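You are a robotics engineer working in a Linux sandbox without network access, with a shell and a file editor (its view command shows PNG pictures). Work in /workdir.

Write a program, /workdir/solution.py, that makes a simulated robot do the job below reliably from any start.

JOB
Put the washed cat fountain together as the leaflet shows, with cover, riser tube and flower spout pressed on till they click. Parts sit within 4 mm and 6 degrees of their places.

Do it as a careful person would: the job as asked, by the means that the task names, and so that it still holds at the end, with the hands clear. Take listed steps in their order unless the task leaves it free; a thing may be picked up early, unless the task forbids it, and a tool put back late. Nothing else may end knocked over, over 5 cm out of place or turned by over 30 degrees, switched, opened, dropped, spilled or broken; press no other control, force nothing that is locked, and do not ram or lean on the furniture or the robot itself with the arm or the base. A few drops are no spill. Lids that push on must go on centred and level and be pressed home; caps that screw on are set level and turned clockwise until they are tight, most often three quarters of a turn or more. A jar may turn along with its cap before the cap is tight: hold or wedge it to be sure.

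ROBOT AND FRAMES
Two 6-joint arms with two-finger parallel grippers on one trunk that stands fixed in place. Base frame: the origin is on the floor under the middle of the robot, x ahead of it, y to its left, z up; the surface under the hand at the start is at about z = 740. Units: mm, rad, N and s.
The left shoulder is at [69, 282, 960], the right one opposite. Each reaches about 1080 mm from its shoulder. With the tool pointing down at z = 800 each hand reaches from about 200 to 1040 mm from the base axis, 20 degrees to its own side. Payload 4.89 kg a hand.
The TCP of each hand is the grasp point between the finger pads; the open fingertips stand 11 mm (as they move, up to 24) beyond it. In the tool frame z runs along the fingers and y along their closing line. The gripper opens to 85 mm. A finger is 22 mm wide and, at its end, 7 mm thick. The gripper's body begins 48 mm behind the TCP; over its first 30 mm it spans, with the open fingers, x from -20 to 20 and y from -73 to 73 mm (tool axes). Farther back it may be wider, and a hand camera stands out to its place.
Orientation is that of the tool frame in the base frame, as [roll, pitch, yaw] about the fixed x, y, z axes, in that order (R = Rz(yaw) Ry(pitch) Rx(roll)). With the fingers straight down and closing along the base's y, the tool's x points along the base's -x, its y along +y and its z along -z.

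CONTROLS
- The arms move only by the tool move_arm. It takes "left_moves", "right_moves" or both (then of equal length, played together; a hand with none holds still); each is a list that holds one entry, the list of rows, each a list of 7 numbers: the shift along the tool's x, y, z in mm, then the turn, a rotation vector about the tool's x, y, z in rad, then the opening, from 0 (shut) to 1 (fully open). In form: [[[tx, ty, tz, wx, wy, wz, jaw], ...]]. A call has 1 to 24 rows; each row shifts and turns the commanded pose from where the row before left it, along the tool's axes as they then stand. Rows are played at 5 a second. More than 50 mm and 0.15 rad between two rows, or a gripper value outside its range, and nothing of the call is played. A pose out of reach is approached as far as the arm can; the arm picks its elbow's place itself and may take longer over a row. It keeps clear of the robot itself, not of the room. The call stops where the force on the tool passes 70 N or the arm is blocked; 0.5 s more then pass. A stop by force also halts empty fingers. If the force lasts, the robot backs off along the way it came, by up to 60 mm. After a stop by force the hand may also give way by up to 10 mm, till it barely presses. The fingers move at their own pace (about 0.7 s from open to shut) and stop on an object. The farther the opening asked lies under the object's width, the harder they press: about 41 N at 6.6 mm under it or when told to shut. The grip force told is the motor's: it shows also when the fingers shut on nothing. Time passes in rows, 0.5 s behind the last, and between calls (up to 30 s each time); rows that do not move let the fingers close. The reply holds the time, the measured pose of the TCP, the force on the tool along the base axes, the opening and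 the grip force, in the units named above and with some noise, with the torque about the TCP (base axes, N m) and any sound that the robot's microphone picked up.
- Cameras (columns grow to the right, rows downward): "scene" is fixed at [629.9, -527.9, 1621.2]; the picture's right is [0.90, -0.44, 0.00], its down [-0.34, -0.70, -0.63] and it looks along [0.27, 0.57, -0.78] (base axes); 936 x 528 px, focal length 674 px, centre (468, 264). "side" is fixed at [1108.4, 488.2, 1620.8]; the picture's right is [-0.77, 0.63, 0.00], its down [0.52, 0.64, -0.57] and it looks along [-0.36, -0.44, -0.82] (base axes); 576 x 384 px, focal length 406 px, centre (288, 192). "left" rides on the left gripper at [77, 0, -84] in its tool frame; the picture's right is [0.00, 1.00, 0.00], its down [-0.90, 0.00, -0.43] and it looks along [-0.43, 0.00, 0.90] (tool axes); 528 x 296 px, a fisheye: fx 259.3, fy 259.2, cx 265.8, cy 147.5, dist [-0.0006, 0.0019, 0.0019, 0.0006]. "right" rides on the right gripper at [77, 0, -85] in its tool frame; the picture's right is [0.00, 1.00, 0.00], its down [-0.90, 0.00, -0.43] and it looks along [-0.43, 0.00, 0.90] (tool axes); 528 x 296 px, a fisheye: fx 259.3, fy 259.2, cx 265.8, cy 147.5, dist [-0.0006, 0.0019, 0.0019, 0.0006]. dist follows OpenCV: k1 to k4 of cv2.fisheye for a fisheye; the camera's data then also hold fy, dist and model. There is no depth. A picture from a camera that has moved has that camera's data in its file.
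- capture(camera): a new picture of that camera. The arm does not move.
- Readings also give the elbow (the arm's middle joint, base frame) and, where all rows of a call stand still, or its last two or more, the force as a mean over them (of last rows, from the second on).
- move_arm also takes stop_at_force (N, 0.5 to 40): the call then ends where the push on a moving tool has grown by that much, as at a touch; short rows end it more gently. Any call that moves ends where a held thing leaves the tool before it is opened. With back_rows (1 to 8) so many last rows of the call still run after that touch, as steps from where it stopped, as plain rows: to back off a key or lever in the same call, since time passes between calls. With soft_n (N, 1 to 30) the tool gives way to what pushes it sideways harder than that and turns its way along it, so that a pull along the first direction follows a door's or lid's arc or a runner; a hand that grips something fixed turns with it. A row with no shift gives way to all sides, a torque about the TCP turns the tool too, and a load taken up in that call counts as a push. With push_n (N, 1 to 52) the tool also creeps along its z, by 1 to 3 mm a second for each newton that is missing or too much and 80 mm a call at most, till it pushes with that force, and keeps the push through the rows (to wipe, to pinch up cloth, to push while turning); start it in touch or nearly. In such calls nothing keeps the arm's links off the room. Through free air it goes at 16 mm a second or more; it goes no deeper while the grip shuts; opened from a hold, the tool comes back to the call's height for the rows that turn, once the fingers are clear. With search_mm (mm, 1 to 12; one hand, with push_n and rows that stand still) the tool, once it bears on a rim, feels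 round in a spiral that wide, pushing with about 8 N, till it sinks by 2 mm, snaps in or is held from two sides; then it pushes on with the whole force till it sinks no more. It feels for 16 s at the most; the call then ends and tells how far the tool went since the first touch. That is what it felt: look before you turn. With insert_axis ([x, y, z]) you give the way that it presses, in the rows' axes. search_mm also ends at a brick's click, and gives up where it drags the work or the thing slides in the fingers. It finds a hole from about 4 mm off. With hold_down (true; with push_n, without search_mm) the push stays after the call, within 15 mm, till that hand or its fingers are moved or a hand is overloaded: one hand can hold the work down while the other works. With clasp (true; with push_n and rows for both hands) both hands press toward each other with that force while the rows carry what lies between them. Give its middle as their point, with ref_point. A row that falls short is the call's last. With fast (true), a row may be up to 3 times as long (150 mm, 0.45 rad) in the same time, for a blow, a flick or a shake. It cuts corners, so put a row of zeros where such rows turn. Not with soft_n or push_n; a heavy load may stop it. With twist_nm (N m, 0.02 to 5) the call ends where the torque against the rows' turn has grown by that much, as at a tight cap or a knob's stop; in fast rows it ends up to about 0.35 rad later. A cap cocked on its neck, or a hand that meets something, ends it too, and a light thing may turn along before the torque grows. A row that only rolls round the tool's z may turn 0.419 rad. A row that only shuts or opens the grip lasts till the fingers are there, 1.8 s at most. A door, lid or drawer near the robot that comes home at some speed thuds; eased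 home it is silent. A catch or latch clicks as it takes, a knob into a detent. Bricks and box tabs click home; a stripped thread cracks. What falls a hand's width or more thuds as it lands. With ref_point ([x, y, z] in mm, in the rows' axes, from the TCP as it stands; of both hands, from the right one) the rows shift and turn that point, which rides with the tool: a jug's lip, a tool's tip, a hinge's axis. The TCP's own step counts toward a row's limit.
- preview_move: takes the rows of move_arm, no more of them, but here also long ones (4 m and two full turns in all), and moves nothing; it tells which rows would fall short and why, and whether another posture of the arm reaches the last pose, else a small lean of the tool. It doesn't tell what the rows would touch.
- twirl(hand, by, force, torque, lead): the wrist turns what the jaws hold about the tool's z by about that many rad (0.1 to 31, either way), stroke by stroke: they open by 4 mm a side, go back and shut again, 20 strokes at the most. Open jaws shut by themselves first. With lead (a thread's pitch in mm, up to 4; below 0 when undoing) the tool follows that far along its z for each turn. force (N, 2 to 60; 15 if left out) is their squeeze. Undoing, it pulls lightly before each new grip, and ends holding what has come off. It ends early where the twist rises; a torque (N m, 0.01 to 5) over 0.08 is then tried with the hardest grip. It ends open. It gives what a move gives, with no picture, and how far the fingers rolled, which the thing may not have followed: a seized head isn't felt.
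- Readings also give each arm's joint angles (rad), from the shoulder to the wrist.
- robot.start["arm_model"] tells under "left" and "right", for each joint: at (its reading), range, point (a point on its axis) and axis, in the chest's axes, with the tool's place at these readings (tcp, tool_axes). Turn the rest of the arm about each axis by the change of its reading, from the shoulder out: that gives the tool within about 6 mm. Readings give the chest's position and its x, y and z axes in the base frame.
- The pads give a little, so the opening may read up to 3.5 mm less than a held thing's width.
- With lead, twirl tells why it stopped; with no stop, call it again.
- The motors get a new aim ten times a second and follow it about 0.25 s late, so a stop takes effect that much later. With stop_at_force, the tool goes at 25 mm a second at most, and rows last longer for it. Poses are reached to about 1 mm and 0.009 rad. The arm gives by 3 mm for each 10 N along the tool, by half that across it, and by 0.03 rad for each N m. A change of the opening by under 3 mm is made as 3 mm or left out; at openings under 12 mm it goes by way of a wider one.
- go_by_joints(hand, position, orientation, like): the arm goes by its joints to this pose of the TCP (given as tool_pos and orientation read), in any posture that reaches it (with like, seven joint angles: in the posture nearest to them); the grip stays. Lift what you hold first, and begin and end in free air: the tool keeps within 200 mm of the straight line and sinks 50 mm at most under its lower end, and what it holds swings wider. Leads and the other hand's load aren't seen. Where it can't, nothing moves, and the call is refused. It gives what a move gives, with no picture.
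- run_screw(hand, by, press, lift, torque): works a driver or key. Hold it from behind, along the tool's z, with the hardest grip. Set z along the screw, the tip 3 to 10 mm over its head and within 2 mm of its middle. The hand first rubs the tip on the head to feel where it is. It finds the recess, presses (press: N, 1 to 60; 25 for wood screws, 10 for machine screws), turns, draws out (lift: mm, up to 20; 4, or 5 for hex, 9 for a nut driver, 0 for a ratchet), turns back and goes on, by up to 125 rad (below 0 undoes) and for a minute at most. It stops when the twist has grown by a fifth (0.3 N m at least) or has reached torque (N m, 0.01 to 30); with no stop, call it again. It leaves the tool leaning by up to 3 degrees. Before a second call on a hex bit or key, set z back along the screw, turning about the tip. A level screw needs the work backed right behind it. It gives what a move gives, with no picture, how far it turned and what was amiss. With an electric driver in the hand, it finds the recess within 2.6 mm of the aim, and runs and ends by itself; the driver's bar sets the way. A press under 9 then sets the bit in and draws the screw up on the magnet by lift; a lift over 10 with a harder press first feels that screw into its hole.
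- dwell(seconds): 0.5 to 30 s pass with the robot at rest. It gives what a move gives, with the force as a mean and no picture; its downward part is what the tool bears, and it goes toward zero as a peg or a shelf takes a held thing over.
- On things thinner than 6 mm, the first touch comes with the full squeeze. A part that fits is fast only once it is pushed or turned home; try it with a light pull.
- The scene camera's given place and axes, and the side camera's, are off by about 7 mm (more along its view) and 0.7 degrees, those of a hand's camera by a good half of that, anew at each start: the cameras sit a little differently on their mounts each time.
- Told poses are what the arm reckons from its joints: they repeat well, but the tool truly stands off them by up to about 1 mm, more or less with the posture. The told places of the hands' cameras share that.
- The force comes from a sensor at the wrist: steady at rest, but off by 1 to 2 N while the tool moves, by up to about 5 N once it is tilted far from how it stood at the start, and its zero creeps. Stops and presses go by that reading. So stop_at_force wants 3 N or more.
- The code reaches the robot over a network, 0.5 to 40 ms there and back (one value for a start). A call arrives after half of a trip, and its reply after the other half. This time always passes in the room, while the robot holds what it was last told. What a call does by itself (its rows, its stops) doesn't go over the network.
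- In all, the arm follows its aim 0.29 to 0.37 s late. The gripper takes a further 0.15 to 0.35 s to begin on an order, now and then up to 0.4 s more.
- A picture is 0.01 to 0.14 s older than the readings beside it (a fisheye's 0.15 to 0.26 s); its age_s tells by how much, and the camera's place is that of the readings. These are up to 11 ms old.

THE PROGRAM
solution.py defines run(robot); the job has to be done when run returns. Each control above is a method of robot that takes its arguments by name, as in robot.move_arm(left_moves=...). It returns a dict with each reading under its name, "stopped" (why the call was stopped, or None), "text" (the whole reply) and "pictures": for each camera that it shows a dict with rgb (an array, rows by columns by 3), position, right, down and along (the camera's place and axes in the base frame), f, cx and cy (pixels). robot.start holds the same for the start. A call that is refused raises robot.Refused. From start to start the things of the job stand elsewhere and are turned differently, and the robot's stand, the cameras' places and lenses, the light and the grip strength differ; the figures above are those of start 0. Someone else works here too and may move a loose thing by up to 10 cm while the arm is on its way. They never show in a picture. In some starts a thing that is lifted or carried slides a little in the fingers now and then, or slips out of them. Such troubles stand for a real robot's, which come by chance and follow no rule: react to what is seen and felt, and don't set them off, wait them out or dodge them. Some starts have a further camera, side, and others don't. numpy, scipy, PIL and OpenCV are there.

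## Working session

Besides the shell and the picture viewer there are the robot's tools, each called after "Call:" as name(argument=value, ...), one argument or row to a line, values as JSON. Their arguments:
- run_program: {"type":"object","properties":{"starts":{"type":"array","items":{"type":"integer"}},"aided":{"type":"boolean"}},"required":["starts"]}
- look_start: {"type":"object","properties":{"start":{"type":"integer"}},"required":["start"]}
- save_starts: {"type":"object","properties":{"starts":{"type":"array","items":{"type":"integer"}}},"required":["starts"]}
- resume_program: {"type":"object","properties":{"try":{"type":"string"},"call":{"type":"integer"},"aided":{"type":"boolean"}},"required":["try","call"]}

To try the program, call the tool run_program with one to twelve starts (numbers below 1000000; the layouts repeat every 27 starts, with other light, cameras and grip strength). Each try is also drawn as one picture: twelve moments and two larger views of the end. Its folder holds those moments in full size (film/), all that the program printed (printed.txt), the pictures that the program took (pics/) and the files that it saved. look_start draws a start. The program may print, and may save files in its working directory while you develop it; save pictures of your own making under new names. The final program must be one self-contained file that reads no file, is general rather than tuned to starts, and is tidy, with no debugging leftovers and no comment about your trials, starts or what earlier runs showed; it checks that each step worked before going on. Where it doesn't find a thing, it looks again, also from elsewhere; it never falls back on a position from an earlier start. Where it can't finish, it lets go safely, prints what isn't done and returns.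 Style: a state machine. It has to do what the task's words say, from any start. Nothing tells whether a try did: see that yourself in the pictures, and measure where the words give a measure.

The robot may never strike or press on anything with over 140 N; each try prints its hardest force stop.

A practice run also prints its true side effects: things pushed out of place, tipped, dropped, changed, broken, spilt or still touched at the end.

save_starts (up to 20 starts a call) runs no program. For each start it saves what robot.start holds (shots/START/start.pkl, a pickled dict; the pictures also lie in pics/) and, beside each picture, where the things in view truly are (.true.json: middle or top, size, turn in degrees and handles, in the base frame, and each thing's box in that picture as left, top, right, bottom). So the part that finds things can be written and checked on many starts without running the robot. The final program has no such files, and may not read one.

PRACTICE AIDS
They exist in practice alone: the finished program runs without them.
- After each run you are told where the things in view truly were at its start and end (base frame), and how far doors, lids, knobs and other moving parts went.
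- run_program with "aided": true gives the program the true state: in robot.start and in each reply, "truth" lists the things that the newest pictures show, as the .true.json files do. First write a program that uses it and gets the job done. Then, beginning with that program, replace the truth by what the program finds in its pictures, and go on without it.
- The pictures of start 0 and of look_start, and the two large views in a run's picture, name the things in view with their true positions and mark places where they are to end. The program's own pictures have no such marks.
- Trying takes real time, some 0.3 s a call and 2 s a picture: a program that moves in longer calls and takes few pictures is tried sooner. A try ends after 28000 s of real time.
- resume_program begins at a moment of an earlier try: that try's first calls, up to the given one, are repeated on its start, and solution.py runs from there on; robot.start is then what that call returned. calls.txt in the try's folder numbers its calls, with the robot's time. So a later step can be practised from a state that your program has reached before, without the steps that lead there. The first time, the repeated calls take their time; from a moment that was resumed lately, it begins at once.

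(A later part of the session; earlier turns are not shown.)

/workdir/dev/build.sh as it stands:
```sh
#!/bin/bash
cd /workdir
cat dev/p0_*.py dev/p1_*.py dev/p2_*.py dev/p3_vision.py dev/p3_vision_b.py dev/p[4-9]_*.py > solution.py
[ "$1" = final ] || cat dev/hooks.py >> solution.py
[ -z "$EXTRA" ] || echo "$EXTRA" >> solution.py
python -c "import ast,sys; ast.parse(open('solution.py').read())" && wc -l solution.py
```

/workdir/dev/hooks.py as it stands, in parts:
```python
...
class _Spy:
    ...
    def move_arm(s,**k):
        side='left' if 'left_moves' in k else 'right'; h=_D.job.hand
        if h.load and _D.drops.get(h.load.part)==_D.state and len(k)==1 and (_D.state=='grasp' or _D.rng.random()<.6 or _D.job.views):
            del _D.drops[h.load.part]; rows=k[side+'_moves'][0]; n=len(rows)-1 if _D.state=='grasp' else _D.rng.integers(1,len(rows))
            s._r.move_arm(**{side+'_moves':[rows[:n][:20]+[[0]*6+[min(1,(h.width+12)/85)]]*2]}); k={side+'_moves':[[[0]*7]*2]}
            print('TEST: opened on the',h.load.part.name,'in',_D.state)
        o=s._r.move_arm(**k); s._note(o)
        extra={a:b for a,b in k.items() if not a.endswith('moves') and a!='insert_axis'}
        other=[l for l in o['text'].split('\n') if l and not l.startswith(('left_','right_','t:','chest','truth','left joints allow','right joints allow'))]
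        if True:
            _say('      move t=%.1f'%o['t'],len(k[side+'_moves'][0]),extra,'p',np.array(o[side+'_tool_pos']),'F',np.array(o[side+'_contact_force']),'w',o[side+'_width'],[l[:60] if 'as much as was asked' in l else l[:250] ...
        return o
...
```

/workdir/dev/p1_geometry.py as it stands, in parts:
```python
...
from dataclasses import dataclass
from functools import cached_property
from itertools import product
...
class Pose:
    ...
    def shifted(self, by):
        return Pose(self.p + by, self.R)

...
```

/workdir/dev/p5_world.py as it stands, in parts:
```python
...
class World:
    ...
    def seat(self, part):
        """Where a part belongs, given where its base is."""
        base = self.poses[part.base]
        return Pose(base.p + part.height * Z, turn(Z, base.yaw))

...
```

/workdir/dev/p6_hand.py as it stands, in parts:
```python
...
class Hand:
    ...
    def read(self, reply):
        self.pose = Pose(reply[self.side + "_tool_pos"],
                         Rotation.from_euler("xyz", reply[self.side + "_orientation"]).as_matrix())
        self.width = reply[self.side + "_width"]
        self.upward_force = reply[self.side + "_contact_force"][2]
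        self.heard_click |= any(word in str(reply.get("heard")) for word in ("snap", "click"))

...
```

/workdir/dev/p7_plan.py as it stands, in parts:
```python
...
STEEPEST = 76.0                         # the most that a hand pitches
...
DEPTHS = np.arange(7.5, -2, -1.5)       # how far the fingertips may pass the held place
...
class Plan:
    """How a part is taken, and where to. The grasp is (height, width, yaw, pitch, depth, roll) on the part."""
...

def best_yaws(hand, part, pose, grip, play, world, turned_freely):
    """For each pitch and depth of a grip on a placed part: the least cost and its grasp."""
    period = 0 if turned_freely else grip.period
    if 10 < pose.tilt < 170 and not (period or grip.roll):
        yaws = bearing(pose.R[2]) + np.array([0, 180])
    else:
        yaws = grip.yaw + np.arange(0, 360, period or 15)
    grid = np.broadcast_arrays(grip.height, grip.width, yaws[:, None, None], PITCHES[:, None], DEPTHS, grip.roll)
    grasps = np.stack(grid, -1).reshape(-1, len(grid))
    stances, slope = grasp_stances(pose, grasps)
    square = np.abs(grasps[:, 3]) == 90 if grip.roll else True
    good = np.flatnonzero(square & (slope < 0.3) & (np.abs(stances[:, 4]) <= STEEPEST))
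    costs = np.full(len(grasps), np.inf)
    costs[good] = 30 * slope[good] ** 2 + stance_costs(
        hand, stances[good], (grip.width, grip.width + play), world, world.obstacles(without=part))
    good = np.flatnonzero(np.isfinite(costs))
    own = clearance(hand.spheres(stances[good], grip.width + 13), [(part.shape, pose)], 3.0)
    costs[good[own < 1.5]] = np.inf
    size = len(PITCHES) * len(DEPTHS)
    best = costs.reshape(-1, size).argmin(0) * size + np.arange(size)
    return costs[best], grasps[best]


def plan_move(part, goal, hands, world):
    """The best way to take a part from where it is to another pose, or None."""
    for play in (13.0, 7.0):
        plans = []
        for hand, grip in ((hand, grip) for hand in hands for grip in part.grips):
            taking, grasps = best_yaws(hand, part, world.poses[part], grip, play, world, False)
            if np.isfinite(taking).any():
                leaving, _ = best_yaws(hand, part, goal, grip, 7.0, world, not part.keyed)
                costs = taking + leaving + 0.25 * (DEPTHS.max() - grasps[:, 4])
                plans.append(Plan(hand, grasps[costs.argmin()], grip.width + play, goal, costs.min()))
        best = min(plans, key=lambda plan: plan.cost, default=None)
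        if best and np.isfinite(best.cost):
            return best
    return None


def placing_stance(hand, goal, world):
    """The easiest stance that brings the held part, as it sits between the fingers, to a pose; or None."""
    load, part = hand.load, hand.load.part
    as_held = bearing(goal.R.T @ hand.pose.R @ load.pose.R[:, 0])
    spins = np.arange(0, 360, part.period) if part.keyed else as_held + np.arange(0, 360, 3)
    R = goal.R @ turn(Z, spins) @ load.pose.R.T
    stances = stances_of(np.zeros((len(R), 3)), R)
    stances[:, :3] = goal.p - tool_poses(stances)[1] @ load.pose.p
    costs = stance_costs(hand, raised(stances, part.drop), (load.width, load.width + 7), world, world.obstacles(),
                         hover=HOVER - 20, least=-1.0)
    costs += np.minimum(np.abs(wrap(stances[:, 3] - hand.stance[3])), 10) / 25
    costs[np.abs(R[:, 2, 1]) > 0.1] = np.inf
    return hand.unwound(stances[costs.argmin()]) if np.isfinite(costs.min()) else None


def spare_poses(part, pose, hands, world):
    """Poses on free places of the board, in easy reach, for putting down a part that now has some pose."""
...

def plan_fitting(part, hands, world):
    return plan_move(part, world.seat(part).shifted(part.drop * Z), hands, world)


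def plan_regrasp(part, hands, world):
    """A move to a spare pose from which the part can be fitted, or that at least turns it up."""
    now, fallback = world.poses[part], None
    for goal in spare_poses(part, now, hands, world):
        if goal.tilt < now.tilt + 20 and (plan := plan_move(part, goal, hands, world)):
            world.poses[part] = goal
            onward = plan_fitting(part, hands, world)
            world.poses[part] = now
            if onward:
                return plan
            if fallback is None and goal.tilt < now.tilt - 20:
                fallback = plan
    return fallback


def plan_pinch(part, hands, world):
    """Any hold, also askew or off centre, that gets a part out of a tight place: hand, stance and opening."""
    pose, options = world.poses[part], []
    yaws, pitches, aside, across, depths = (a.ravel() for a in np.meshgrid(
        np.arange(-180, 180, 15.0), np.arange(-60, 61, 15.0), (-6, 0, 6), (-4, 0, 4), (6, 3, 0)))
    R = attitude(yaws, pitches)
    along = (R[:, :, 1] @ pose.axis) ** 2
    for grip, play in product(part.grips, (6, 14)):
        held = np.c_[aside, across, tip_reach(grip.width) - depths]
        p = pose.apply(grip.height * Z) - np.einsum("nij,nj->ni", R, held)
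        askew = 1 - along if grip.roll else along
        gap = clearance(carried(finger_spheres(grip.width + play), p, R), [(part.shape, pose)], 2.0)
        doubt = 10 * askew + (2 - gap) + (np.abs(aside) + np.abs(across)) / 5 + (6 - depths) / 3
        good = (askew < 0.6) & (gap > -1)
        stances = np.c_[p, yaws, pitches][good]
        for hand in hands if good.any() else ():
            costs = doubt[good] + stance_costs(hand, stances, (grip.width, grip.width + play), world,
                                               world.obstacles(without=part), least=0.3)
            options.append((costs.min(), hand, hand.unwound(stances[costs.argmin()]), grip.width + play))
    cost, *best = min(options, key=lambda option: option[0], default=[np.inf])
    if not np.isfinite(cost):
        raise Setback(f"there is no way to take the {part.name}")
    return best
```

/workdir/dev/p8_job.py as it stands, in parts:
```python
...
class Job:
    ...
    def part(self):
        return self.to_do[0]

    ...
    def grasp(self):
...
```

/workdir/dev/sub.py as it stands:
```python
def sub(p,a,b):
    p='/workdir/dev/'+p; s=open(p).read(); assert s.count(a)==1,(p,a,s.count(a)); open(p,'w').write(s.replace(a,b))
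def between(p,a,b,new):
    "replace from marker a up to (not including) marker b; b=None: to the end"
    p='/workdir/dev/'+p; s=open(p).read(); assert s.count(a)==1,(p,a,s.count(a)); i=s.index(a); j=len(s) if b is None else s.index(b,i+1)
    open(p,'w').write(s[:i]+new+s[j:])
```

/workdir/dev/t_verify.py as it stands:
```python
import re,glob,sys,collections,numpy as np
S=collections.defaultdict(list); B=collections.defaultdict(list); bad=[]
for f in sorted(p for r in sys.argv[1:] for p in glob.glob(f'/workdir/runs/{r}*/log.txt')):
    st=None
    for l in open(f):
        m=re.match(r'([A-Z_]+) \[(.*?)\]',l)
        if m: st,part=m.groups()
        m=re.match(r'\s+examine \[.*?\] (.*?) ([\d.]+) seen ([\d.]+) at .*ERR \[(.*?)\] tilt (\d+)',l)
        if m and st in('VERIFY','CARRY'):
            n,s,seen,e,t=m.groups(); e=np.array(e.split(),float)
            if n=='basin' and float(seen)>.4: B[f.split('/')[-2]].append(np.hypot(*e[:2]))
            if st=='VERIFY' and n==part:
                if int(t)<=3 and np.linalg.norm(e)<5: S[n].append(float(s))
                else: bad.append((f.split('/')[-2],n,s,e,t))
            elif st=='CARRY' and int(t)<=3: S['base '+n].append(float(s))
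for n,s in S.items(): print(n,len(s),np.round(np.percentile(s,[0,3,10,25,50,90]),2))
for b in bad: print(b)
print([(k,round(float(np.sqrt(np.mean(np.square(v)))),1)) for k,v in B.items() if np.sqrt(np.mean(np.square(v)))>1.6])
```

```bash
cd /workdir/dev; cat > /tmp/e.py <<'E'
exec(open('sub.py').read())
sub('p7_plan.py','''def best_yaws(hand, part, pose, grip, play, world, turned_freely):
    """For each pitch and depth of a grip on a placed part: the least cost and its grasp."""''','''def best_yaws(hand, part, pose, grip, play, world, turned_freely=False, wanted=True):
    """For each wanted pitch and depth of a grip on a placed part: the least cost and its grasp."""''')
sub('p7_plan.py','''    good = np.flatnonzero(square & (slope < 0.3) & (np.abs(stances[:, 4]) <= STEEPEST))''',
'''    good = np.flatnonzero(np.resize(wanted, len(grasps)) & square & (slope < 0.3) & (np.abs(stances[:, 4]) <= STEEPEST))''')
between('p7_plan.py','def plan_move(','def placing_stance(','''def plan_moves(part, goals, hands, world):
    """For each of some poses that a part can be taken to from where it is: the best way."""
    start = world.poses[part]

    @cache
    def ways_to_take(hand, grip, play):
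        return best_yaws(hand, part, start, grip, play, world)

    for goal in goals:
        for play in (13.0, 7.0):
            plans = []
            for hand, grip in product(hands, part.grips):
                taking, grasps = ways_to_take(hand, grip, play)
                if np.isfinite(taking).any():
                    leaving, _ = best_yaws(hand, part, goal, grip, 7.0, world, not part.keyed, np.isfinite(taking))
                    costs = taking + leaving + 0.25 * (DEPTHS.max() - grasps[:, 4])
                    if np.isfinite(costs.min()):
                        plans.append(Plan(hand, grasps[costs.argmin()], grip.width + play, goal, costs.min()))
            if plans:
                yield min(plans, key=lambda plan: plan.cost)
                break


''')
between('p7_plan.py','def plan_fitting(','def plan_pinch(','''def plan_fitting(part, hands, world):
    """The move that takes a part to its place, or None."""
    return next(plan_moves(part, [world.seat(part).shifted(part.drop * Z)], hands, world), None)


def plan_regrasp(part, hands, world):
    """A move to a spare pose from which the part can be fitted, or that at least turns it up; or None."""
    now, fallback = world.poses[part], None
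    goals = [goal for goal in spare_poses(part, now, hands, world) if goal.tilt < now.tilt + 20]
    for plan in plan_moves(part, goals, hands, world):
        world.poses[part] = plan.goal
        onward = plan_fitting(part, hands, world)
        world.poses[part] = now
        if onward:
            return plan
        if fallback is None and plan.goal.tilt < now.tilt - 20:
            fallback = plan
    return fallback


''')
sub('p1_geometry.py','import cached_property','import cache, cached_property')
E
python /tmp/e.py; python t_pinch.py 4 7 & python t_pinch.py 10 13; wait; python t_plan.py 4 6 22; EXTRA='_DROPS=["carry"]*2' ./build.sh
```

```text
4 19 in r58 (180, 0) flo l p45 d0 r0 c6.6 to 72 > fit l p-35 d8 r0 c1.8 t5
5 18 out r117 (0, 0) fil fit r p0 d6 r0 c1.2 t1
6 12 in r43 (180, 0) cov l p-38 d6 r0 c4.3 to 90 > fit l p-60 d3 r0 c5.1 t17
10 20 in r57 (180, 0) flo l p23 d4 r0 c2.7 to 145 > l p48 d8 r0 c3.4 to 42 > fit l p20 d8 r0 c0.6 t33
11 3 in r46 (86, 45) imp r p-19 d2 r0 c2.9 to 86 > fit r p34 d2 r0 c4.3 t1
12 16 out r103 (86, 45) imp r p19 d3 r0 c5.0 to 0 > fit r p0 d8 r0 c0.3 t4
4 . | . | . | ris l p-0 d6 r0 c0.5 to 90 > fit r p22 d3 r0 c4.4 | . | . | . t5
6 . | imp fit l p34 d2 r0 c4.3 | cov fit r p22 d3 r0 c3.1 | ris l p-0 d6 r90 c0.5 to 90 > fit l p22 d3 r0 c4.4 | . | . | . t4
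22 . | . | . | ris r p0 d6 r90 c0.5 to 90 > fit l p15 d3 r0 c5.9 | . | . | . t4
1967 solution.py
```

Call:
run_program(
  starts=[25,34,28,6,10,20,3,1,5,12],
  aided=true,
)

```text
start 25: the program ran to its end; ended at 626 s after 306 calls; force stops 0; side effects: none; picture: runs/027_start25/film.png
truly, at the start (base frame, mm): fountain basin middle [889.0, 73.0, 779.0], turned 123.0 degrees; fountain pump middle [795.0, 231.0, 764.0], turned 91.0 degrees; pump impeller middle [818.0, 367.0, 765.0], turned -175.0 degrees; drinking dish middle [852.0, -152.0, 767.0], turned -90.0 degrees; carbon filter ring middle [1031.0, 249.0, 758.0], turned -51.0 degrees; impeller cover middle [911.0, 281.0, 762.0], turned -24.0 degrees; riser tube middle [931.0, 328.0, 758.0], turned -46.0 degrees; flower spout middle [906.0, 412.0, 763.0], turned 179.0 degrees
truly, at the end (base frame, mm): fountain basin middle [890.0, 73.0, 779.0], turned 123.0 degrees; fountain pump middle [890.0, 72.0, 770.0], turned 124.0 degrees; pump impeller middle [890.0, 73.0, 779.0], turned -173.0 degrees; drinking dish middle [890.0, 72.0, 817.0], turned 57.0 degrees; carbon filter ring middle [890.0, 72.0, 811.0], turned -51.0 degrees; impeller cover middle [890.0, 72.0, 795.0], turned 28.0 degrees; riser tube middle [890.0, 72.0, 827.0], turned 73.0 degrees; flower spout middle [890.0, 72.0, 861.0], turned 180.0 degrees
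TEST: opened on the cover in carry
carry: the cover left the fingers
TEST: opened on the dish in carry
carry: the dish left the fingers
The fountain is put together.

start 34: the program ran to its end; ended at 566 s after 274 calls; force stops 0; side effects: none; picture: runs/027_start34/film.png
truly, at the start (base frame, mm): fountain basin middle [803.0, -10.0, 779.0], turned -88.0 degrees; fountain pump middle [777.0, 167.0, 764.0], turned -86.0 degrees; pump impeller middle [805.0, 301.0, 765.0], turned 33.0 degrees; drinking dish middle [774.0, -231.0, 767.0], turned -111.0 degrees; carbon filter ring middle [940.0, 109.0, 758.0], turned 123.0 degrees; impeller cover middle [842.0, 156.0, 762.0], turned -88.0 degrees; riser tube middle [780.0, 111.0, 758.0], turned -57.0 degrees; flower spout middle [912.0, 355.0, 753.0], turned 114.0 degrees
truly, at the end (base frame, mm): fountain basin middle [804.0, -11.0, 779.0], turned -88.0 degrees; fountain pump middle [804.0, -11.0, 770.0], turned -88.0 degrees; pump impeller middle [804.0, -11.0, 779.0], turned 35.0 degrees; drinking dish middle [805.0, -11.0, 817.0], turned -111.0 degrees; carbon filter ring middle [804.0, -11.0, 811.0], turned 125.0 degrees; impeller cover middle [804.0, -11.0, 795.0], turned -103.0 degrees; riser tube middle [804.0, -11.0, 827.0], turned -99.0 degrees; flower spout middle [804.0, -11.0, 861.0], turned 114.0 degrees; tea towel middle [387.0, 755.0, 882.0], its own corners [[216.0, 862.0, 880.0], [217.0, 858.0, 882.0], [224.0, 859.0, 883.0], [229.0, 859.0, 886.0]], 27% lying open; ironing board middle [287.0, 749.0, 439.0], turned 2.0 degrees
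TEST: opened on the riser tube in carry
carry: the riser tube left the fingers
TEST: opened on the filter ring in carry
carry: the filter ring left the fingers
The fountain is put together.

start 28: the program ran to its end; ended at 487 s after 249 calls; force stops 0; side effects: none; picture: runs/027_start28/film.png
truly, at the start (base frame, mm): fountain basin middle [728.0, -70.0, 779.0], turned -99.0 degrees; fountain pump middle [749.0, 158.0, 764.0], turned -80.0 degrees; pump impeller middle [790.0, 281.0, 765.0], turned -45.0 degrees; drinking dish middle [914.0, -278.0, 767.0], turned -92.0 degrees; carbon filter ring middle [979.0, -112.0, 758.0], turned -44.0 degrees; impeller cover middle [910.0, 102.0, 762.0], turned 103.0 degrees; riser tube middle [831.0, 246.0, 779.0], turned -88.0 degrees; flower spout middle [917.0, 331.0, 763.0], turned -105.0 degrees
truly, at the end (base frame, mm): fountain basin middle [729.0, -71.0, 779.0], turned -100.0 degrees; pump impeller middle [729.0, -71.0, 779.0], turned -34.0 degrees; drinking dish middle [729.0, -72.0, 817.0], turned -95.0 degrees; carbon filter ring middle [730.0, -73.0, 811.0], turned 32.0 degrees; impeller cover middle [729.0, -71.0, 795.0], turned 110.0 degrees; riser tube middle [729.0, -71.0, 827.0], turned -89.0 degrees; flower spout middle [729.0, -71.0, 861.0], turned -104.0 degrees; tea towel middle [386.0, 765.0, 882.0], its own corners [[216.0, 874.0, 880.0], [218.0, 870.0, 882.0], [225.0, 871.0, 883.0], [229.0, 871.0, 886.0]], 27% lying open
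TEST: opened on the cover in carry
carry: the cover left the fingers
TEST: opened on the filter ring in carry
carry: the filter ring left the fingers
The fountain is put together.

start 6: the program ran to its end; ended at 596 s after 287 calls; force stops 0; side effects: none; picture: runs/027_start6/film.png
truly, at the start (base frame, mm): fountain basin middle [746.0, 29.0, 779.0], turned -15.0 degrees; fountain pump middle [732.0, 217.0, 764.0], turned 132.0 degrees; pump impeller middle [649.0, 247.0, 748.0], turned 131.0 degrees; drinking dish middle [897.0, -229.0, 767.0], turned 18.0 degrees; carbon filter ring middle [913.0, 177.0, 758.0], turned 97.0 degrees; impeller cover middle [971.0, -12.0, 762.0], turned 14.0 degrees; riser tube middle [831.0, 295.0, 758.0], turned -60.0 degrees; flower spout middle [895.0, 339.0, 763.0], turned 126.0 degrees
truly, at the end (base frame, mm): fountain basin middle [746.0, 29.0, 779.0], turned -15.0 degrees; fountain pump middle [746.0, 29.0, 770.0], turned 166.0 degrees; pump impeller middle [745.0, 29.0, 779.0], turned 98.0 degrees; drinking dish middle [746.0, 29.0, 817.0], turned 18.0 degrees; carbon filter ring middle [746.0, 28.0, 811.0], turned 97.0 degrees; impeller cover middle [746.0, 29.0, 795.0], turned 8.0 degrees; riser tube middle [746.0, 29.0, 827.0], turned 21.0 degrees; flower spout middle [746.0, 29.0, 861.0], turned 125.0 degrees
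TEST: opened on the impeller in carry
carry: the impeller left the fingers
TEST: opened on the riser tube in carry
carry: the riser tube left the fingers
The fountain is put together.

start 10: the program ran to its end; ended at 618 s after 289 calls; force stops 0; side effects: none; picture: runs/027_start10/film.png
truly, at the start (base frame, mm): fountain basin middle [721.0, 18.0, 779.0], turned -102.0 degrees; fountain pump middle [708.0, 147.0, 764.0], turned 170.0 degrees; pump impeller middle [724.0, 196.0, 765.0], turned 22.0 degrees; drinking dish middle [801.0, -302.0, 767.0], turned 165.0 degrees; carbon filter ring middle [905.0, -149.0, 758.0], turned 175.0 degrees; impeller cover middle [993.0, 31.0, 762.0], turned -90.0 degrees; riser tube middle [847.0, 211.0, 758.0], turned -147.0 degrees; flower spout middle [956.0, 255.0, 763.0], turned 37.0 degrees; drying board middle [842.0, -61.0, 749.0], turned -96.0 degrees
truly, at the end (base frame, mm): fountain basin middle [722.0, 18.0, 779.0], turned -102.0 degrees; fountain pump middle [722.0, 17.0, 770.0], turned -102.0 degrees; pump impeller middle [722.0, 17.0, 779.0], turned 20.0 degrees; drinking dish middle [723.0, 17.0, 817.0], turned 165.0 degrees; carbon filter ring middle [723.0, 17.0, 811.0], turned 173.0 degrees; impeller cover middle [722.0, 17.0, 795.0], turned 66.0 degrees; riser tube middle [722.0, 17.0, 827.0], turned -121.0 degrees; flower spout middle [722.0, 17.0, 861.0], turned 37.0 degrees; tea towel middle [470.0, 760.0, 882.0], its own corners [[315.0, 890.0, 880.0], [316.0, 885.0, 882.0], [323.0, 886.0, 883.0], [328.0, 885.0, 886.0]], 27% lying open; ironing board middle [370.0, 768.0, 439.0], turned -6.0 degrees
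TEST: opened on the cover in carry
carry: the cover left the fingers
TEST: opened on the filter ring in carry
carry: the filter ring left the fingers
The fountain is put together.

start 20: the program ran to its end; ended at 491 s after 253 calls; force stops 0; side effects: none; picture: runs/027_start20/film.png
truly, at the start (base frame, mm): fountain basin middle [730.0, 143.0, 779.0], turned -51.0 degrees; fountain pump middle [650.0, 312.0, 764.0], turned 115.0 degrees; pump impeller middle [726.0, 458.0, 765.0], turned 75.0 degrees; drinking dish middle [865.0, -107.0, 767.0], turned 101.0 degrees; carbon filter ring middle [917.0, 329.0, 758.0], turned 169.0 degrees; impeller cover middle [842.0, 354.0, 762.0], turned -63.0 degrees; riser tube middle [730.0, 290.0, 758.0], turned -156.0 degrees; flower spout middle [900.0, 441.0, 763.0], turned 173.0 degrees; drying board middle [822.0, 161.0, 749.0], turned -83.0 degrees
truly, at the end (base frame, mm): fountain basin middle [730.0, 143.0, 779.0], turned -51.0 degrees; fountain pump middle [730.0, 143.0, 771.0], turned 129.0 degrees; pump impeller middle [730.0, 143.0, 779.0], turned 61.0 degrees; drinking dish middle [731.0, 143.0, 817.0], turned 162.0 degrees; carbon filter ring middle [732.0, 144.0, 811.0], turned 165.0 degrees; impeller cover middle [730.0, 143.0, 795.0], turned -78.0 degrees; riser tube middle [731.0, 143.0, 827.0], turned 68.0 degrees; flower spout middle [731.0, 143.0, 861.0], turned -173.0 degrees
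TEST: opened on the impeller in carry
carry: the impeller left the fingers
TEST: opened on the dish in carry
carry: the dish left the fingers
The fountain is put together.

start 3: the program ran to its end; ended at 591 s after 272 calls; force stops 0; side effects: none; picture: runs/027_start3/film.png
truly, at the start (base frame, mm): fountain basin middle [788.0, -5.0, 779.0], turned -166.0 degrees; fountain pump middle [681.0, 186.0, 764.0], turned -103.0 degrees; pump impeller middle [685.0, 310.0, 765.0], turned 48.0 degrees; drinking dish middle [773.0, -232.0, 767.0], turned 162.0 degrees; carbon filter ring middle [884.0, 174.0, 758.0], turned -142.0 degrees; impeller cover middle [927.0, 48.0, 762.0], turned 121.0 degrees; riser tube middle [789.0, 192.0, 758.0], turned 32.0 degrees; flower spout middle [831.0, 330.0, 763.0], turned -150.0 degrees; tea towel middle [344.0, 757.0, 882.0], its own corners [[171.0, 861.0, 880.0], [173.0, 857.0, 882.0], [180.0, 859.0, 883.0], [185.0, 859.0, 886.0]], 27% lying open
truly, at the end (base frame, mm): fountain basin middle [789.0, -5.0, 779.0], turned -166.0 degrees; fountain pump middle [790.0, -6.0, 770.0], turned -166.0 degrees; pump impeller middle [789.0, -6.0, 779.0], turned 48.0 degrees; drinking dish middle [790.0, -5.0, 817.0], turned 162.0 degrees; carbon filter ring middle [789.0, -5.0, 811.0], turned -142.0 degrees; impeller cover middle [790.0, -6.0, 795.0], turned 121.0 degrees; riser tube middle [790.0, -6.0, 827.0], turned -136.0 degrees; flower spout middle [790.0, -6.0, 861.0], turned -177.0 degrees; tea towel middle [344.0, 757.0, 882.0], its own corners [[171.0, 861.0, 880.0], [173.0, 857.0, 882.0], [180.0, 859.0, 883.0], [185.0, 859.0, 886.0]], 27% lying open
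TEST: opened on the pump in carry
carry: the pump left the fingers
TEST: opened on the impeller in carry
carry: the impeller left the fingers
The fountain is put together.

start 1: the program ran to its end; ended at 448 s after 229 calls; force stops 0; side effects: none; picture: runs/027_start1/film.png
truly, at the start (base frame, mm): fountain basin middle [728.0, -70.0, 779.0], turned -99.0 degrees; fountain pump middle [749.0, 158.0, 764.0], turned -80.0 degrees; pump impeller middle [790.0, 281.0, 765.0], turned -45.0 degrees; drinking dish middle [914.0, -278.0, 767.0], turned -92.0 degrees; carbon filter ring middle [979.0, -112.0, 758.0], turned -44.0 degrees; impeller cover middle [910.0, 102.0, 762.0], turned 103.0 degrees; riser tube middle [831.0, 246.0, 779.0], turned -88.0 degrees; flower spout middle [917.0, 331.0, 763.0], turned -105.0 degrees
truly, at the end (base frame, mm): fountain basin middle [728.0, -71.0, 779.0], turned -99.0 degrees; fountain pump middle [729.0, -71.0, 770.0], turned -99.0 degrees; pump impeller middle [729.0, -70.0, 779.0], turned -48.0 degrees; drinking dish middle [728.0, -71.0, 817.0], turned -89.0 degrees; carbon filter ring middle [728.0, -70.0, 811.0], turned -45.0 degrees; impeller cover middle [729.0, -71.0, 795.0], turned 104.0 degrees; riser tube middle [729.0, -71.0, 827.0], turned -81.0 degrees; flower spout middle [728.0, -71.0, 861.0], turned -105.0 degrees; tea towel middle [386.0, 765.0, 882.0], its own corners [[216.0, 874.0, 880.0], [218.0, 870.0, 882.0], [225.0, 871.0, 883.0], [229.0, 871.0, 886.0]], 27% lying open
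TEST: opened on the riser tube in carry
carry: the riser tube left the fingers
TEST: opened on the filter ring in carry
carry: the filter ring left the fingers
The fountain is put together.

start 5: the program ran to its end; ended at 540 s after 264 calls; force stops 0; side effects: none; picture: runs/027_start5/film.png
truly, at the start (base frame, mm): fountain basin middle [765.0, -59.0, 779.0], turned -1.0 degrees; fountain pump middle [732.0, 80.0, 764.0], turned 63.0 degrees; pump impeller middle [773.0, 312.0, 765.0], turned -148.0 degrees; drinking dish middle [865.0, -293.0, 767.0], turned 32.0 degrees; carbon filter ring middle [911.0, 121.0, 758.0], turned -39.0 degrees; impeller cover middle [923.0, -4.0, 762.0], turned -124.0 degrees; riser tube middle [771.0, 174.0, 758.0], turned 129.0 degrees; flower spout middle [909.0, 296.0, 763.0], turned -143.0 degrees
truly, at the end (base frame, mm): fountain basin middle [766.0, -59.0, 779.0], turned -1.0 degrees; fountain pump middle [766.0, -58.0, 770.0], turned -1.0 degrees; pump impeller middle [766.0, -58.0, 779.0], turned -148.0 degrees; drinking dish middle [766.0, -59.0, 817.0], turned 35.0 degrees; carbon filter ring middle [766.0, -59.0, 811.0], turned -17.0 degrees; impeller cover middle [766.0, -58.0, 795.0], turned -123.0 degrees; riser tube middle [766.0, -58.0, 827.0], turned 61.0 degrees; flower spout middle [766.0, -58.0, 861.0], turned -142.0 degrees; tea towel middle [395.0, 744.0, 882.0], its own corners [[225.0, 853.0, 880.0], [227.0, 849.0, 882.0], [234.0, 851.0, 883.0], [239.0, 850.0, 886.0]], 27% lying open; ironing board middle [295.0, 740.0, 439.0], turned 1.0 degrees
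TEST: opened on the riser tube in carry
carry: the riser tube left the fingers
TEST: opened on the dish in carry
carry: the dish left the fingers
The fountain is put together.

start 12: the program ran to its end; ended at 663 s after 277 calls; force stops 0; side effects: none; picture: runs/027_start12/film.png
truly, at the start (base frame, mm): fountain basin middle [816.0, -43.0, 779.0], turned -126.0 degrees; fountain pump middle [790.0, 164.0, 764.0], turned 167.0 degrees; pump impeller middle [689.0, 242.0, 755.0], turned 146.0 degrees; drinking dish middle [805.0, -320.0, 767.0], turned 175.0 degrees; carbon filter ring middle [935.0, 111.0, 758.0], turned -93.0 degrees; impeller cover middle [1002.0, 125.0, 762.0], turned -9.0 degrees; riser tube middle [702.0, 131.0, 758.0], turned -142.0 degrees; flower spout middle [926.0, 303.0, 753.0], turned -58.0 degrees; drying board middle [850.0, -55.0, 749.0], turned -93.0 degrees
truly, at the end (base frame, mm): fountain basin middle [817.0, -43.0, 779.0], turned -125.0 degrees; pump impeller middle [817.0, -43.0, 779.0], turned 143.0 degrees; drinking dish middle [816.0, -43.0, 817.0], turned 178.0 degrees; carbon filter ring middle [816.0, -43.0, 811.0], turned -128.0 degrees; impeller cover middle [817.0, -43.0, 795.0], turned -6.0 degrees; riser tube middle [817.0, -43.0, 827.0], turned -140.0 degrees; flower spout middle [817.0, -43.0, 861.0], turned -58.0 degrees; tea towel middle [445.0, 751.0, 882.0], its own corners [[285.0, 874.0, 880.0], [286.0, 870.0, 882.0], [293.0, 871.0, 883.0], [298.0, 870.0, 886.0]], 27% lying open; ironing board middle [345.0, 755.0, 439.0], turned -3.0 degrees
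TEST: opened on the impeller in carry
carry: the impeller left the fingers
TEST: opened on the filter ring in carry
carry: the filter ring left the fingers
The fountain is put together.
```

```bash
cd /workdir/dev; grep -c '^PINCH' ../runs/027*/log.txt | tr '\n' ' '; python t_verify.py 027 | tail -4; grep -h -A3 '^VERIFY' ../runs/027*/log.txt | grep -c '^INSPECT'; sed -i "s/_D.rng.random()<.6/_D.rng.random()<globals().get('_P',.6)/" hooks.py; EXTRA='_DROPS=["carry"]*3; _P=0; _KINDS=[PUMP,IMPELLER,COVER,TUBE,DISH,FLOWER]' ./build.sh
```

```text
../runs/027_start1/log.txt:0 ../runs/027_start10/log.txt:0 ../runs/027_start12/log.txt:0 ../runs/027_start20/log.txt:0 ../runs/027_start25/log.txt:1 ../runs/027_start28/log.txt:0 ../runs/027_start3/log.txt:0 ../runs/027_start34/log.txt:0 ../runs/027_start5/log.txt:1 ../runs/027_start6/log.txt:0 base dish 36 [0.96 0.96 0.98 0.99 0.99 1.  ]
flower spout 20 [0.63 0.64 0.73 0.8  0.84 0.88]
filter ring 8 [0.64 0.65 0.68 0.7  0.72 0.76]
[]
4
1967 solution.py
```

Call:
run_program(
  starts=[2,4,7,8,9,11,14,15,18,22],
  aided=true,
)

```text
start 2: the program ran to its end; ended at 800 s after 297 calls; force stops 0; side effects: none; picture: runs/028_start2/film.png
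truly, at the start (base frame, mm): fountain basin middle [742.0, -85.0, 779.0], turned -92.0 degrees; fountain pump middle [758.0, 67.0, 764.0], turned -105.0 degrees; pump impeller middle [762.0, 270.0, 765.0], turned -77.0 degrees; drinking dish middle [884.0, -298.0, 767.0], turned 2.0 degrees; carbon filter ring middle [891.0, -120.0, 758.0], turned -139.0 degrees; impeller cover middle [984.0, 92.0, 762.0], turned -51.0 degrees; riser tube middle [845.0, 195.0, 779.0], turned -92.0 degrees; flower spout middle [1013.0, 269.0, 763.0], turned 25.0 degrees
truly, at the end (base frame, mm): fountain basin middle [740.0, -85.0, 779.0], turned -92.0 degrees; fountain pump middle [740.0, -85.0, 770.0], turned 88.0 degrees; pump impeller middle [740.0, -85.0, 779.0], turned -89.0 degrees; drinking dish middle [741.0, -85.0, 817.0], turned 1.0 degrees; carbon filter ring middle [740.0, -85.0, 811.0], turned -139.0 degrees; impeller cover middle [740.0, -85.0, 795.0], turned -53.0 degrees; riser tube middle [740.0, -85.0, 827.0], turned -177.0 degrees; flower spout middle [740.0, -85.0, 861.0], turned 26.0 degrees; tea towel middle [437.0, 744.0, 882.0], its own corners [[275.0, 864.0, 880.0], [276.0, 860.0, 882.0], [283.0, 860.0, 883.0], [287.0, 860.0, 886.0]], 27% lying open; ironing board middle [337.0, 746.0, 439.0], turned -2.0 degrees
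TEST: opened on the pump in carry
carry: the pump left the fingers
TEST: opened on the riser tube in carry
insert: the riser tube stays 13 mm over its place
TEST: opened on the flower spout in carry
carry: the flower spout left the fingers
recover: the left arm was held up on its way
The fountain is put together.

start 4: the program ran to its end; ended at 587 s after 267 calls; force stops 0; side effects: none; picture: runs/028_start4/film.png
truly, at the start (base frame, mm): fountain basin middle [715.0, -143.0, 779.0], turned -14.0 degrees; fountain pump middle [786.0, 43.0, 764.0], turned 105.0 degrees; pump impeller middle [823.0, 170.0, 765.0], turned 19.0 degrees; drinking dish middle [848.0, -388.0, 767.0], turned 178.0 degrees; carbon filter ring middle [911.0, -127.0, 758.0], turned -25.0 degrees; impeller cover middle [936.0, 23.0, 762.0], turned 108.0 degrees; riser tube middle [879.0, 118.0, 758.0], turned -75.0 degrees; flower spout middle [987.0, 148.0, 763.0], turned -128.0 degrees; drying board middle [832.0, -109.0, 749.0], turned -96.0 degrees
truly, at the end (base frame, mm): fountain basin middle [719.0, -143.0, 779.0], turned -15.0 degrees; fountain pump middle [719.0, -143.0, 770.0], turned 165.0 degrees; pump impeller middle [719.0, -143.0, 779.0], turned 16.0 degrees; drinking dish middle [719.0, -143.0, 817.0], turned 174.0 degrees; carbon filter ring middle [720.0, -142.0, 811.0], turned -30.0 degrees; impeller cover middle [719.0, -143.0, 795.0], turned 103.0 degrees; riser tube middle [719.0, -143.0, 827.0], turned -82.0 degrees; flower spout middle [719.0, -143.0, 861.0], turned -119.0 degrees; ironing board middle [370.0, 726.0, 439.0], turned -6.0 degrees
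TEST: opened on the pump in carry
carry: the pump left the fingers
TEST: opened on the cover in carry
carry: the cover left the fingers
TEST: opened on the riser tube in carry
carry: the riser tube left the fingers
The fountain is put together.

start 7: the program ran to its end; ended at 681 s after 304 calls; force stops 0; side effects: none; picture: runs/028_start7/film.png
truly, at the start (base frame, mm): fountain basin middle [803.0, -10.0, 779.0], turned -88.0 degrees; fountain pump middle [777.0, 167.0, 764.0], turned -86.0 degrees; pump impeller middle [805.0, 301.0, 765.0], turned 33.0 degrees; drinking dish middle [774.0, -231.0, 767.0], turned -111.0 degrees; carbon filter ring middle [940.0, 109.0, 758.0], turned 123.0 degrees; impeller cover middle [842.0, 156.0, 762.0], turned -88.0 degrees; riser tube middle [780.0, 111.0, 758.0], turned -57.0 degrees; flower spout middle [912.0, 355.0, 753.0], turned 114.0 degrees; drying board middle [868.0, -8.0, 749.0], turned -88.0 degrees
truly, at the end (base frame, mm): fountain basin middle [804.0, -10.0, 779.0], turned -88.0 degrees; fountain pump middle [804.0, -11.0, 770.0], turned -88.0 degrees; pump impeller middle [805.0, -11.0, 779.0], turned 36.0 degrees; drinking dish middle [805.0, -11.0, 817.0], turned -111.0 degrees; carbon filter ring middle [806.0, -11.0, 811.0], turned 126.0 degrees; impeller cover middle [804.0, -11.0, 795.0], turned -91.0 degrees; riser tube middle [805.0, -11.0, 827.0], turned 11.0 degrees; flower spout middle [805.0, -11.0, 861.0], turned 45.0 degrees; tea towel middle [387.0, 755.0, 882.0], its own corners [[216.0, 862.0, 880.0], [217.0, 858.0, 882.0], [224.0, 859.0, 883.0], [229.0, 859.0, 886.0]], 27% lying open
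TEST: opened on the cover in carry
carry: the cover left the fingers
TEST: opened on the riser tube in carry
carry: the riser tube left the fingers
TEST: opened on the flower spout in carry
carry: the flower spout left the fingers
The fountain is put together.

start 8: the program ran to its end; ended at 309 s after 124 calls; force stops 0; side effects: spring impeller is still touched; picture: runs/028_start8/film.png
truly, at the start (base frame, mm): fountain basin middle [746.0, 4.0, 779.0], turned 85.0 degrees; fountain pump middle [687.0, 159.0, 764.0], turned 47.0 degrees; pump impeller middle [764.0, 271.0, 765.0], turned -24.0 degrees; drinking dish middle [834.0, -250.0, 767.0], turned -75.0 degrees; carbon filter ring middle [891.0, 53.0, 758.0], turned -14.0 degrees; impeller cover middle [816.0, 170.0, 762.0], turned -89.0 degrees; riser tube middle [745.0, 143.0, 758.0], turned 122.0 degrees; flower spout middle [835.0, 338.0, 763.0], turned 78.0 degrees
truly, at the end (base frame, mm): fountain basin middle [746.0, 4.0, 779.0], turned 85.0 degrees; fountain pump middle [746.0, 4.0, 770.0], turned 86.0 degrees; pump impeller middle [711.0, -146.0, 837.0], turned -11.0 degrees; drinking dish middle [834.0, -250.0, 767.0], turned -75.0 degrees; carbon filter ring middle [891.0, 53.0, 758.0], turned -14.0 degrees; impeller cover middle [816.0, 170.0, 762.0], turned -89.0 degrees; riser tube middle [743.0, 142.0, 758.0], turned -151.0 degrees; flower spout middle [835.0, 338.0, 763.0], turned 78.0 degrees; drying board middle [839.0, 5.0, 749.0], turned -89.0 degrees; cat fountain leaflet middle [1117.0, 11.0, 873.0], turned -89.0 degrees
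TEST: opened on the pump in carry
carry: the pump left the fingers
TEST: opened on the impeller in carry
carry: the impeller left the fingers
set_aside: the left arm was held up on its way
recover: the left arm was held up on its way
recover: the left arm was held up on its way
recover: the left arm was held up on its way
recover: the left arm was held up on its way
recover: the left arm was held up on its way
recover: the left arm was held up on its way
stop: the left arm was held up on its way
Not fitted: impeller, cover, riser tube, dish, filter ring, flower spout

start 9: the program ran to its end; ended at 678 s after 289 calls; force stops 0; side effects: none; picture: runs/028_start9/film.png
truly, at the start (base frame, mm): fountain basin middle [878.0, 45.0, 779.0], turned 83.0 degrees; fountain pump middle [762.0, 225.0, 764.0], turned -25.0 degrees; pump impeller middle [743.0, 298.0, 765.0], turned -66.0 degrees; drinking dish middle [833.0, -171.0, 767.0], turned -93.0 degrees; carbon filter ring middle [926.0, 207.0, 758.0], turned -80.0 degrees; impeller cover middle [1022.0, 177.0, 762.0], turned 104.0 degrees; riser tube middle [874.0, 311.0, 779.0], turned -87.0 degrees; flower spout middle [948.0, 306.0, 763.0], turned 11.0 degrees
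truly, at the end (base frame, mm): fountain basin middle [878.0, 45.0, 779.0], turned 83.0 degrees; fountain pump middle [878.0, 45.0, 770.0], turned 83.0 degrees; pump impeller middle [879.0, 45.0, 779.0], turned -100.0 degrees; drinking dish middle [878.0, 45.0, 817.0], turned -93.0 degrees; carbon filter ring middle [878.0, 44.0, 811.0], turned -80.0 degrees; impeller cover middle [878.0, 45.0, 795.0], turned 104.0 degrees; riser tube middle [878.0, 45.0, 827.0], turned -154.0 degrees; flower spout middle [878.0, 45.0, 861.0], turned -146.0 degrees; tea towel middle [416.0, 819.0, 882.0], its own corners [[244.0, 924.0, 880.0], [246.0, 919.0, 882.0], [252.0, 921.0, 883.0], [257.0, 921.0, 886.0]], 27% lying open
TEST: opened on the pump in carry
carry: the pump left the fingers
TEST: opened on the dish in carry
carry: the dish left the fingers
TEST: opened on the flower spout in carry
carry: the flower spout left the fingers
The fountain is put together.

start 11: the program ran to its end; ended at 630 s after 293 calls; force stops 0; side effects: none; picture: runs/028_start11/film.png
truly, at the start (base frame, mm): fountain basin middle [784.0, 18.0, 779.0], turned -86.0 degrees; fountain pump middle [704.0, 200.0, 764.0], turned 169.0 degrees; pump impeller middle [642.0, 288.0, 755.0], turned -167.0 degrees; drinking dish middle [755.0, -208.0, 767.0], turned 52.0 degrees; carbon filter ring middle [916.0, 145.0, 758.0], turned 131.0 degrees; impeller cover middle [911.0, -61.0, 762.0], turned -69.0 degrees; riser tube middle [800.0, 196.0, 758.0], turned -11.0 degrees; flower spout middle [936.0, 269.0, 763.0], turned -27.0 degrees
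truly, at the end (base frame, mm): fountain basin middle [784.0, 18.0, 779.0], turned -86.0 degrees; fountain pump middle [784.0, 18.0, 770.0], turned 94.0 degrees; pump impeller middle [784.0, 19.0, 779.0], turned 166.0 degrees; drinking dish middle [785.0, 18.0, 817.0], turned 51.0 degrees; carbon filter ring middle [785.0, 18.0, 811.0], turned 131.0 degrees; impeller cover middle [784.0, 18.0, 795.0], turned -69.0 degrees; riser tube middle [784.0, 18.0, 827.0], turned 64.0 degrees; flower spout middle [784.0, 18.0, 861.0], turned -27.0 degrees; tea towel middle [349.0, 773.0, 882.0], its own corners [[175.0, 875.0, 880.0], [177.0, 871.0, 882.0], [184.0, 873.0, 883.0], [188.0, 873.0, 886.0]], 27% lying open
TEST: opened on the pump in carry
carry: the pump left the fingers
TEST: opened on the impeller in carry
carry: the impeller left the fingers
TEST: opened on the riser tube in carry
carry: the riser tube doesn't show between the fingers as it was taken
carry: the riser tube doesn't show between the fingers as it was taken
The fountain is put together.

start 14: the program ran to its end; ended at 864 s after 270 calls; force stops 0; side effects: none; picture: runs/028_start14/film.png
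truly, at the start (base frame, mm): fountain basin middle [767.0, -43.0, 779.0], turned -88.0 degrees; fountain pump middle [710.0, 137.0, 764.0], turned 148.0 degrees; pump impeller middle [780.0, 171.0, 765.0], turned -119.0 degrees; drinking dish middle [816.0, -329.0, 767.0], turned -63.0 degrees; carbon filter ring middle [967.0, -139.0, 758.0], turned -30.0 degrees; impeller cover middle [898.0, -83.0, 762.0], turned 5.0 degrees; riser tube middle [879.0, 195.0, 758.0], turned -179.0 degrees; flower spout middle [867.0, 252.0, 763.0], turned -5.0 degrees
truly, at the end (base frame, mm): fountain basin middle [767.0, -43.0, 779.0], turned -88.0 degrees; fountain pump middle [767.0, -43.0, 770.0], turned 92.0 degrees; pump impeller middle [767.0, -43.0, 779.0], turned -122.0 degrees; drinking dish middle [767.0, -43.0, 817.0], turned -64.0 degrees; carbon filter ring middle [767.0, -44.0, 811.0], turned -30.0 degrees; impeller cover middle [767.0, -43.0, 795.0], turned 6.0 degrees; riser tube middle [767.0, -43.0, 827.0], turned 75.0 degrees; flower spout middle [767.0, -43.0, 861.0], turned -5.0 degrees; tea towel middle [413.0, 729.0, 882.0], its own corners [[248.0, 846.0, 880.0], [250.0, 842.0, 882.0], [257.0, 843.0, 883.0], [261.0, 843.0, 886.0]], 27% lying open; ironing board middle [313.0, 730.0, 439.0], turned -1.0 degrees
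TEST: opened on the impeller in carry
carry: the impeller left the fingers
TEST: opened on the cover in carry
carry: the cover left the fingers
find: the cover was not found
TEST: opened on the flower spout in carry
carry: the flower spout left the fingers
recover: the left arm was held up on its way
The fountain is put together.

start 15: the program ran to its end; ended at 1193 s after 392 calls; force stops 0; side effects: none; picture: runs/028_start15/film.png
truly, at the start (base frame, mm): fountain basin middle [762.0, 21.0, 779.0], turned -75.0 degrees; fountain pump middle [736.0, 195.0, 764.0], turned 149.0 degrees; pump impeller middle [799.0, 289.0, 765.0], turned -88.0 degrees; drinking dish middle [918.0, -214.0, 767.0], turned 48.0 degrees; carbon filter ring middle [948.0, 15.0, 758.0], turned -26.0 degrees; impeller cover middle [827.0, 172.0, 762.0], turned -86.0 degrees; riser tube middle [874.0, 246.0, 758.0], turned -94.0 degrees; flower spout middle [952.0, 301.0, 763.0], turned -142.0 degrees
truly, at the end (base frame, mm): fountain basin middle [762.0, 21.0, 779.0], turned -75.0 degrees; fountain pump middle [762.0, 21.0, 770.0], turned 104.0 degrees; pump impeller middle [762.0, 21.0, 779.0], turned -172.0 degrees; drinking dish middle [763.0, 20.0, 817.0], turned 43.0 degrees; carbon filter ring middle [763.0, 20.0, 811.0], turned 3.0 degrees; impeller cover middle [762.0, 21.0, 795.0], turned -94.0 degrees; riser tube middle [763.0, 21.0, 827.0], turned 100.0 degrees; flower spout middle [763.0, 21.0, 861.0], turned -142.0 degrees; tea towel middle [356.0, 759.0, 882.0], its own corners [[182.0, 861.0, 880.0], [184.0, 857.0, 882.0], [191.0, 858.0, 883.0], [196.0, 859.0, 886.0]], 27% lying open
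TEST: opened on the pump in carry
carry: the pump left the fingers
TEST: opened on the impeller in carry
carry: the impeller left the fingers
inspect: the right arm has no clear way
TEST: opened on the cover in carry
carry: the cover left the fingers
The fountain is put together.

start 18: the program ran to its end; ended at 247 s after 125 calls; force stops 1, the hardest at 489 N; side effects: spring pump is still touched; picture: runs/028_start18/film.png
truly, at the start (base frame, mm): fountain basin middle [769.0, 9.0, 779.0], turned -155.0 degrees; fountain pump middle [681.0, 205.0, 764.0], turned -60.0 degrees; pump impeller middle [689.0, 264.0, 765.0], turned -122.0 degrees; drinking dish middle [891.0, -241.0, 767.0], turned -153.0 degrees; carbon filter ring middle [946.0, 168.0, 758.0], turned 42.0 degrees; impeller cover middle [951.0, 36.0, 762.0], turned -76.0 degrees; riser tube middle [770.0, 222.0, 758.0], turned 47.0 degrees; flower spout middle [868.0, 351.0, 763.0], turned -24.0 degrees; drying board middle [864.0, 17.0, 749.0], turned -86.0 degrees
truly, at the end (base frame, mm): fountain basin middle [805.0, 45.0, 779.0], turned -128.0 degrees; fountain pump middle [816.0, 49.0, 784.0], turned -110.0 degrees; pump impeller middle [822.0, 53.0, 788.0], turned -97.0 degrees; drinking dish middle [892.0, -240.0, 767.0], turned -153.0 degrees; carbon filter ring middle [949.0, 169.0, 758.0], turned 42.0 degrees; impeller cover middle [835.0, 70.0, 797.0], turned -32.0 degrees; riser tube middle [849.0, 96.0, 810.0], turned -101.0 degrees; flower spout middle [870.0, 352.0, 763.0], turned -24.0 degrees; drying board middle [866.0, 18.0, 749.0], turned -86.0 degrees; cat fountain leaflet middle [1141.0, 38.0, 873.0], turned -86.0 degrees
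TEST: opened on the riser tube in carry
carry: the riser tube left the fingers
find: row 1 steps farther than a row can; nothing moved
recover: row 1 steps farther than a row can; nothing moved
recover: row 1 steps farther than a row can; nothing moved
recover: row 1 steps farther than a row can; nothing moved
recover: row 1 steps farther than a row can; nothing moved
recover: row 1 steps farther than a row can; nothing moved
recover: row 1 steps farther than a row can; nothing moved
stop: row 1 steps farther than a row can; nothing moved
Not fitted: riser tube, dish, filter ring, flower spout

start 22: the program ran to its end; ended at 858 s after 352 calls; force stops 0; side effects: none; picture: runs/028_start22/film.png
truly, at the start (base frame, mm): fountain basin middle [875.0, -3.0, 779.0], turned 93.0 degrees; fountain pump middle [926.0, -214.0, 764.0], turned -65.0 degrees; pump impeller middle [891.0, -345.0, 765.0], turned 141.0 degrees; drinking dish middle [833.0, 263.0, 767.0], turned 136.0 degrees; carbon filter ring middle [707.0, -202.0, 758.0], turned -59.0 degrees; impeller cover middle [838.0, -170.0, 762.0], turned 93.0 degrees; riser tube middle [895.0, -160.0, 758.0], turned -33.0 degrees; flower spout middle [657.0, -286.0, 763.0], turned 101.0 degrees; cat fountain leaflet middle [533.0, -19.0, 873.0], turned 93.0 degrees; drying board middle [811.0, -6.0, 749.0], turned 93.0 degrees
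truly, at the end (base frame, mm): fountain basin middle [876.0, -3.0, 779.0], turned 93.0 degrees; fountain pump middle [876.0, -3.0, 770.0], turned 93.0 degrees; pump impeller middle [876.0, -3.0, 779.0], turned 82.0 degrees; drinking dish middle [876.0, -3.0, 817.0], turned 66.0 degrees; carbon filter ring middle [876.0, -4.0, 811.0], turned 39.0 degrees; impeller cover middle [876.0, -3.0, 795.0], turned 92.0 degrees; riser tube middle [876.0, -3.0, 827.0], turned -45.0 degrees; flower spout middle [876.0, -3.0, 861.0], turned 67.0 degrees
TEST: opened on the pump in carry
carry: the pump left the fingers
TEST: opened on the riser tube in carry
carry: the riser tube left the fingers
TEST: opened on the dish in carry
carry: the dish left the fingers
The fountain is put together.
```

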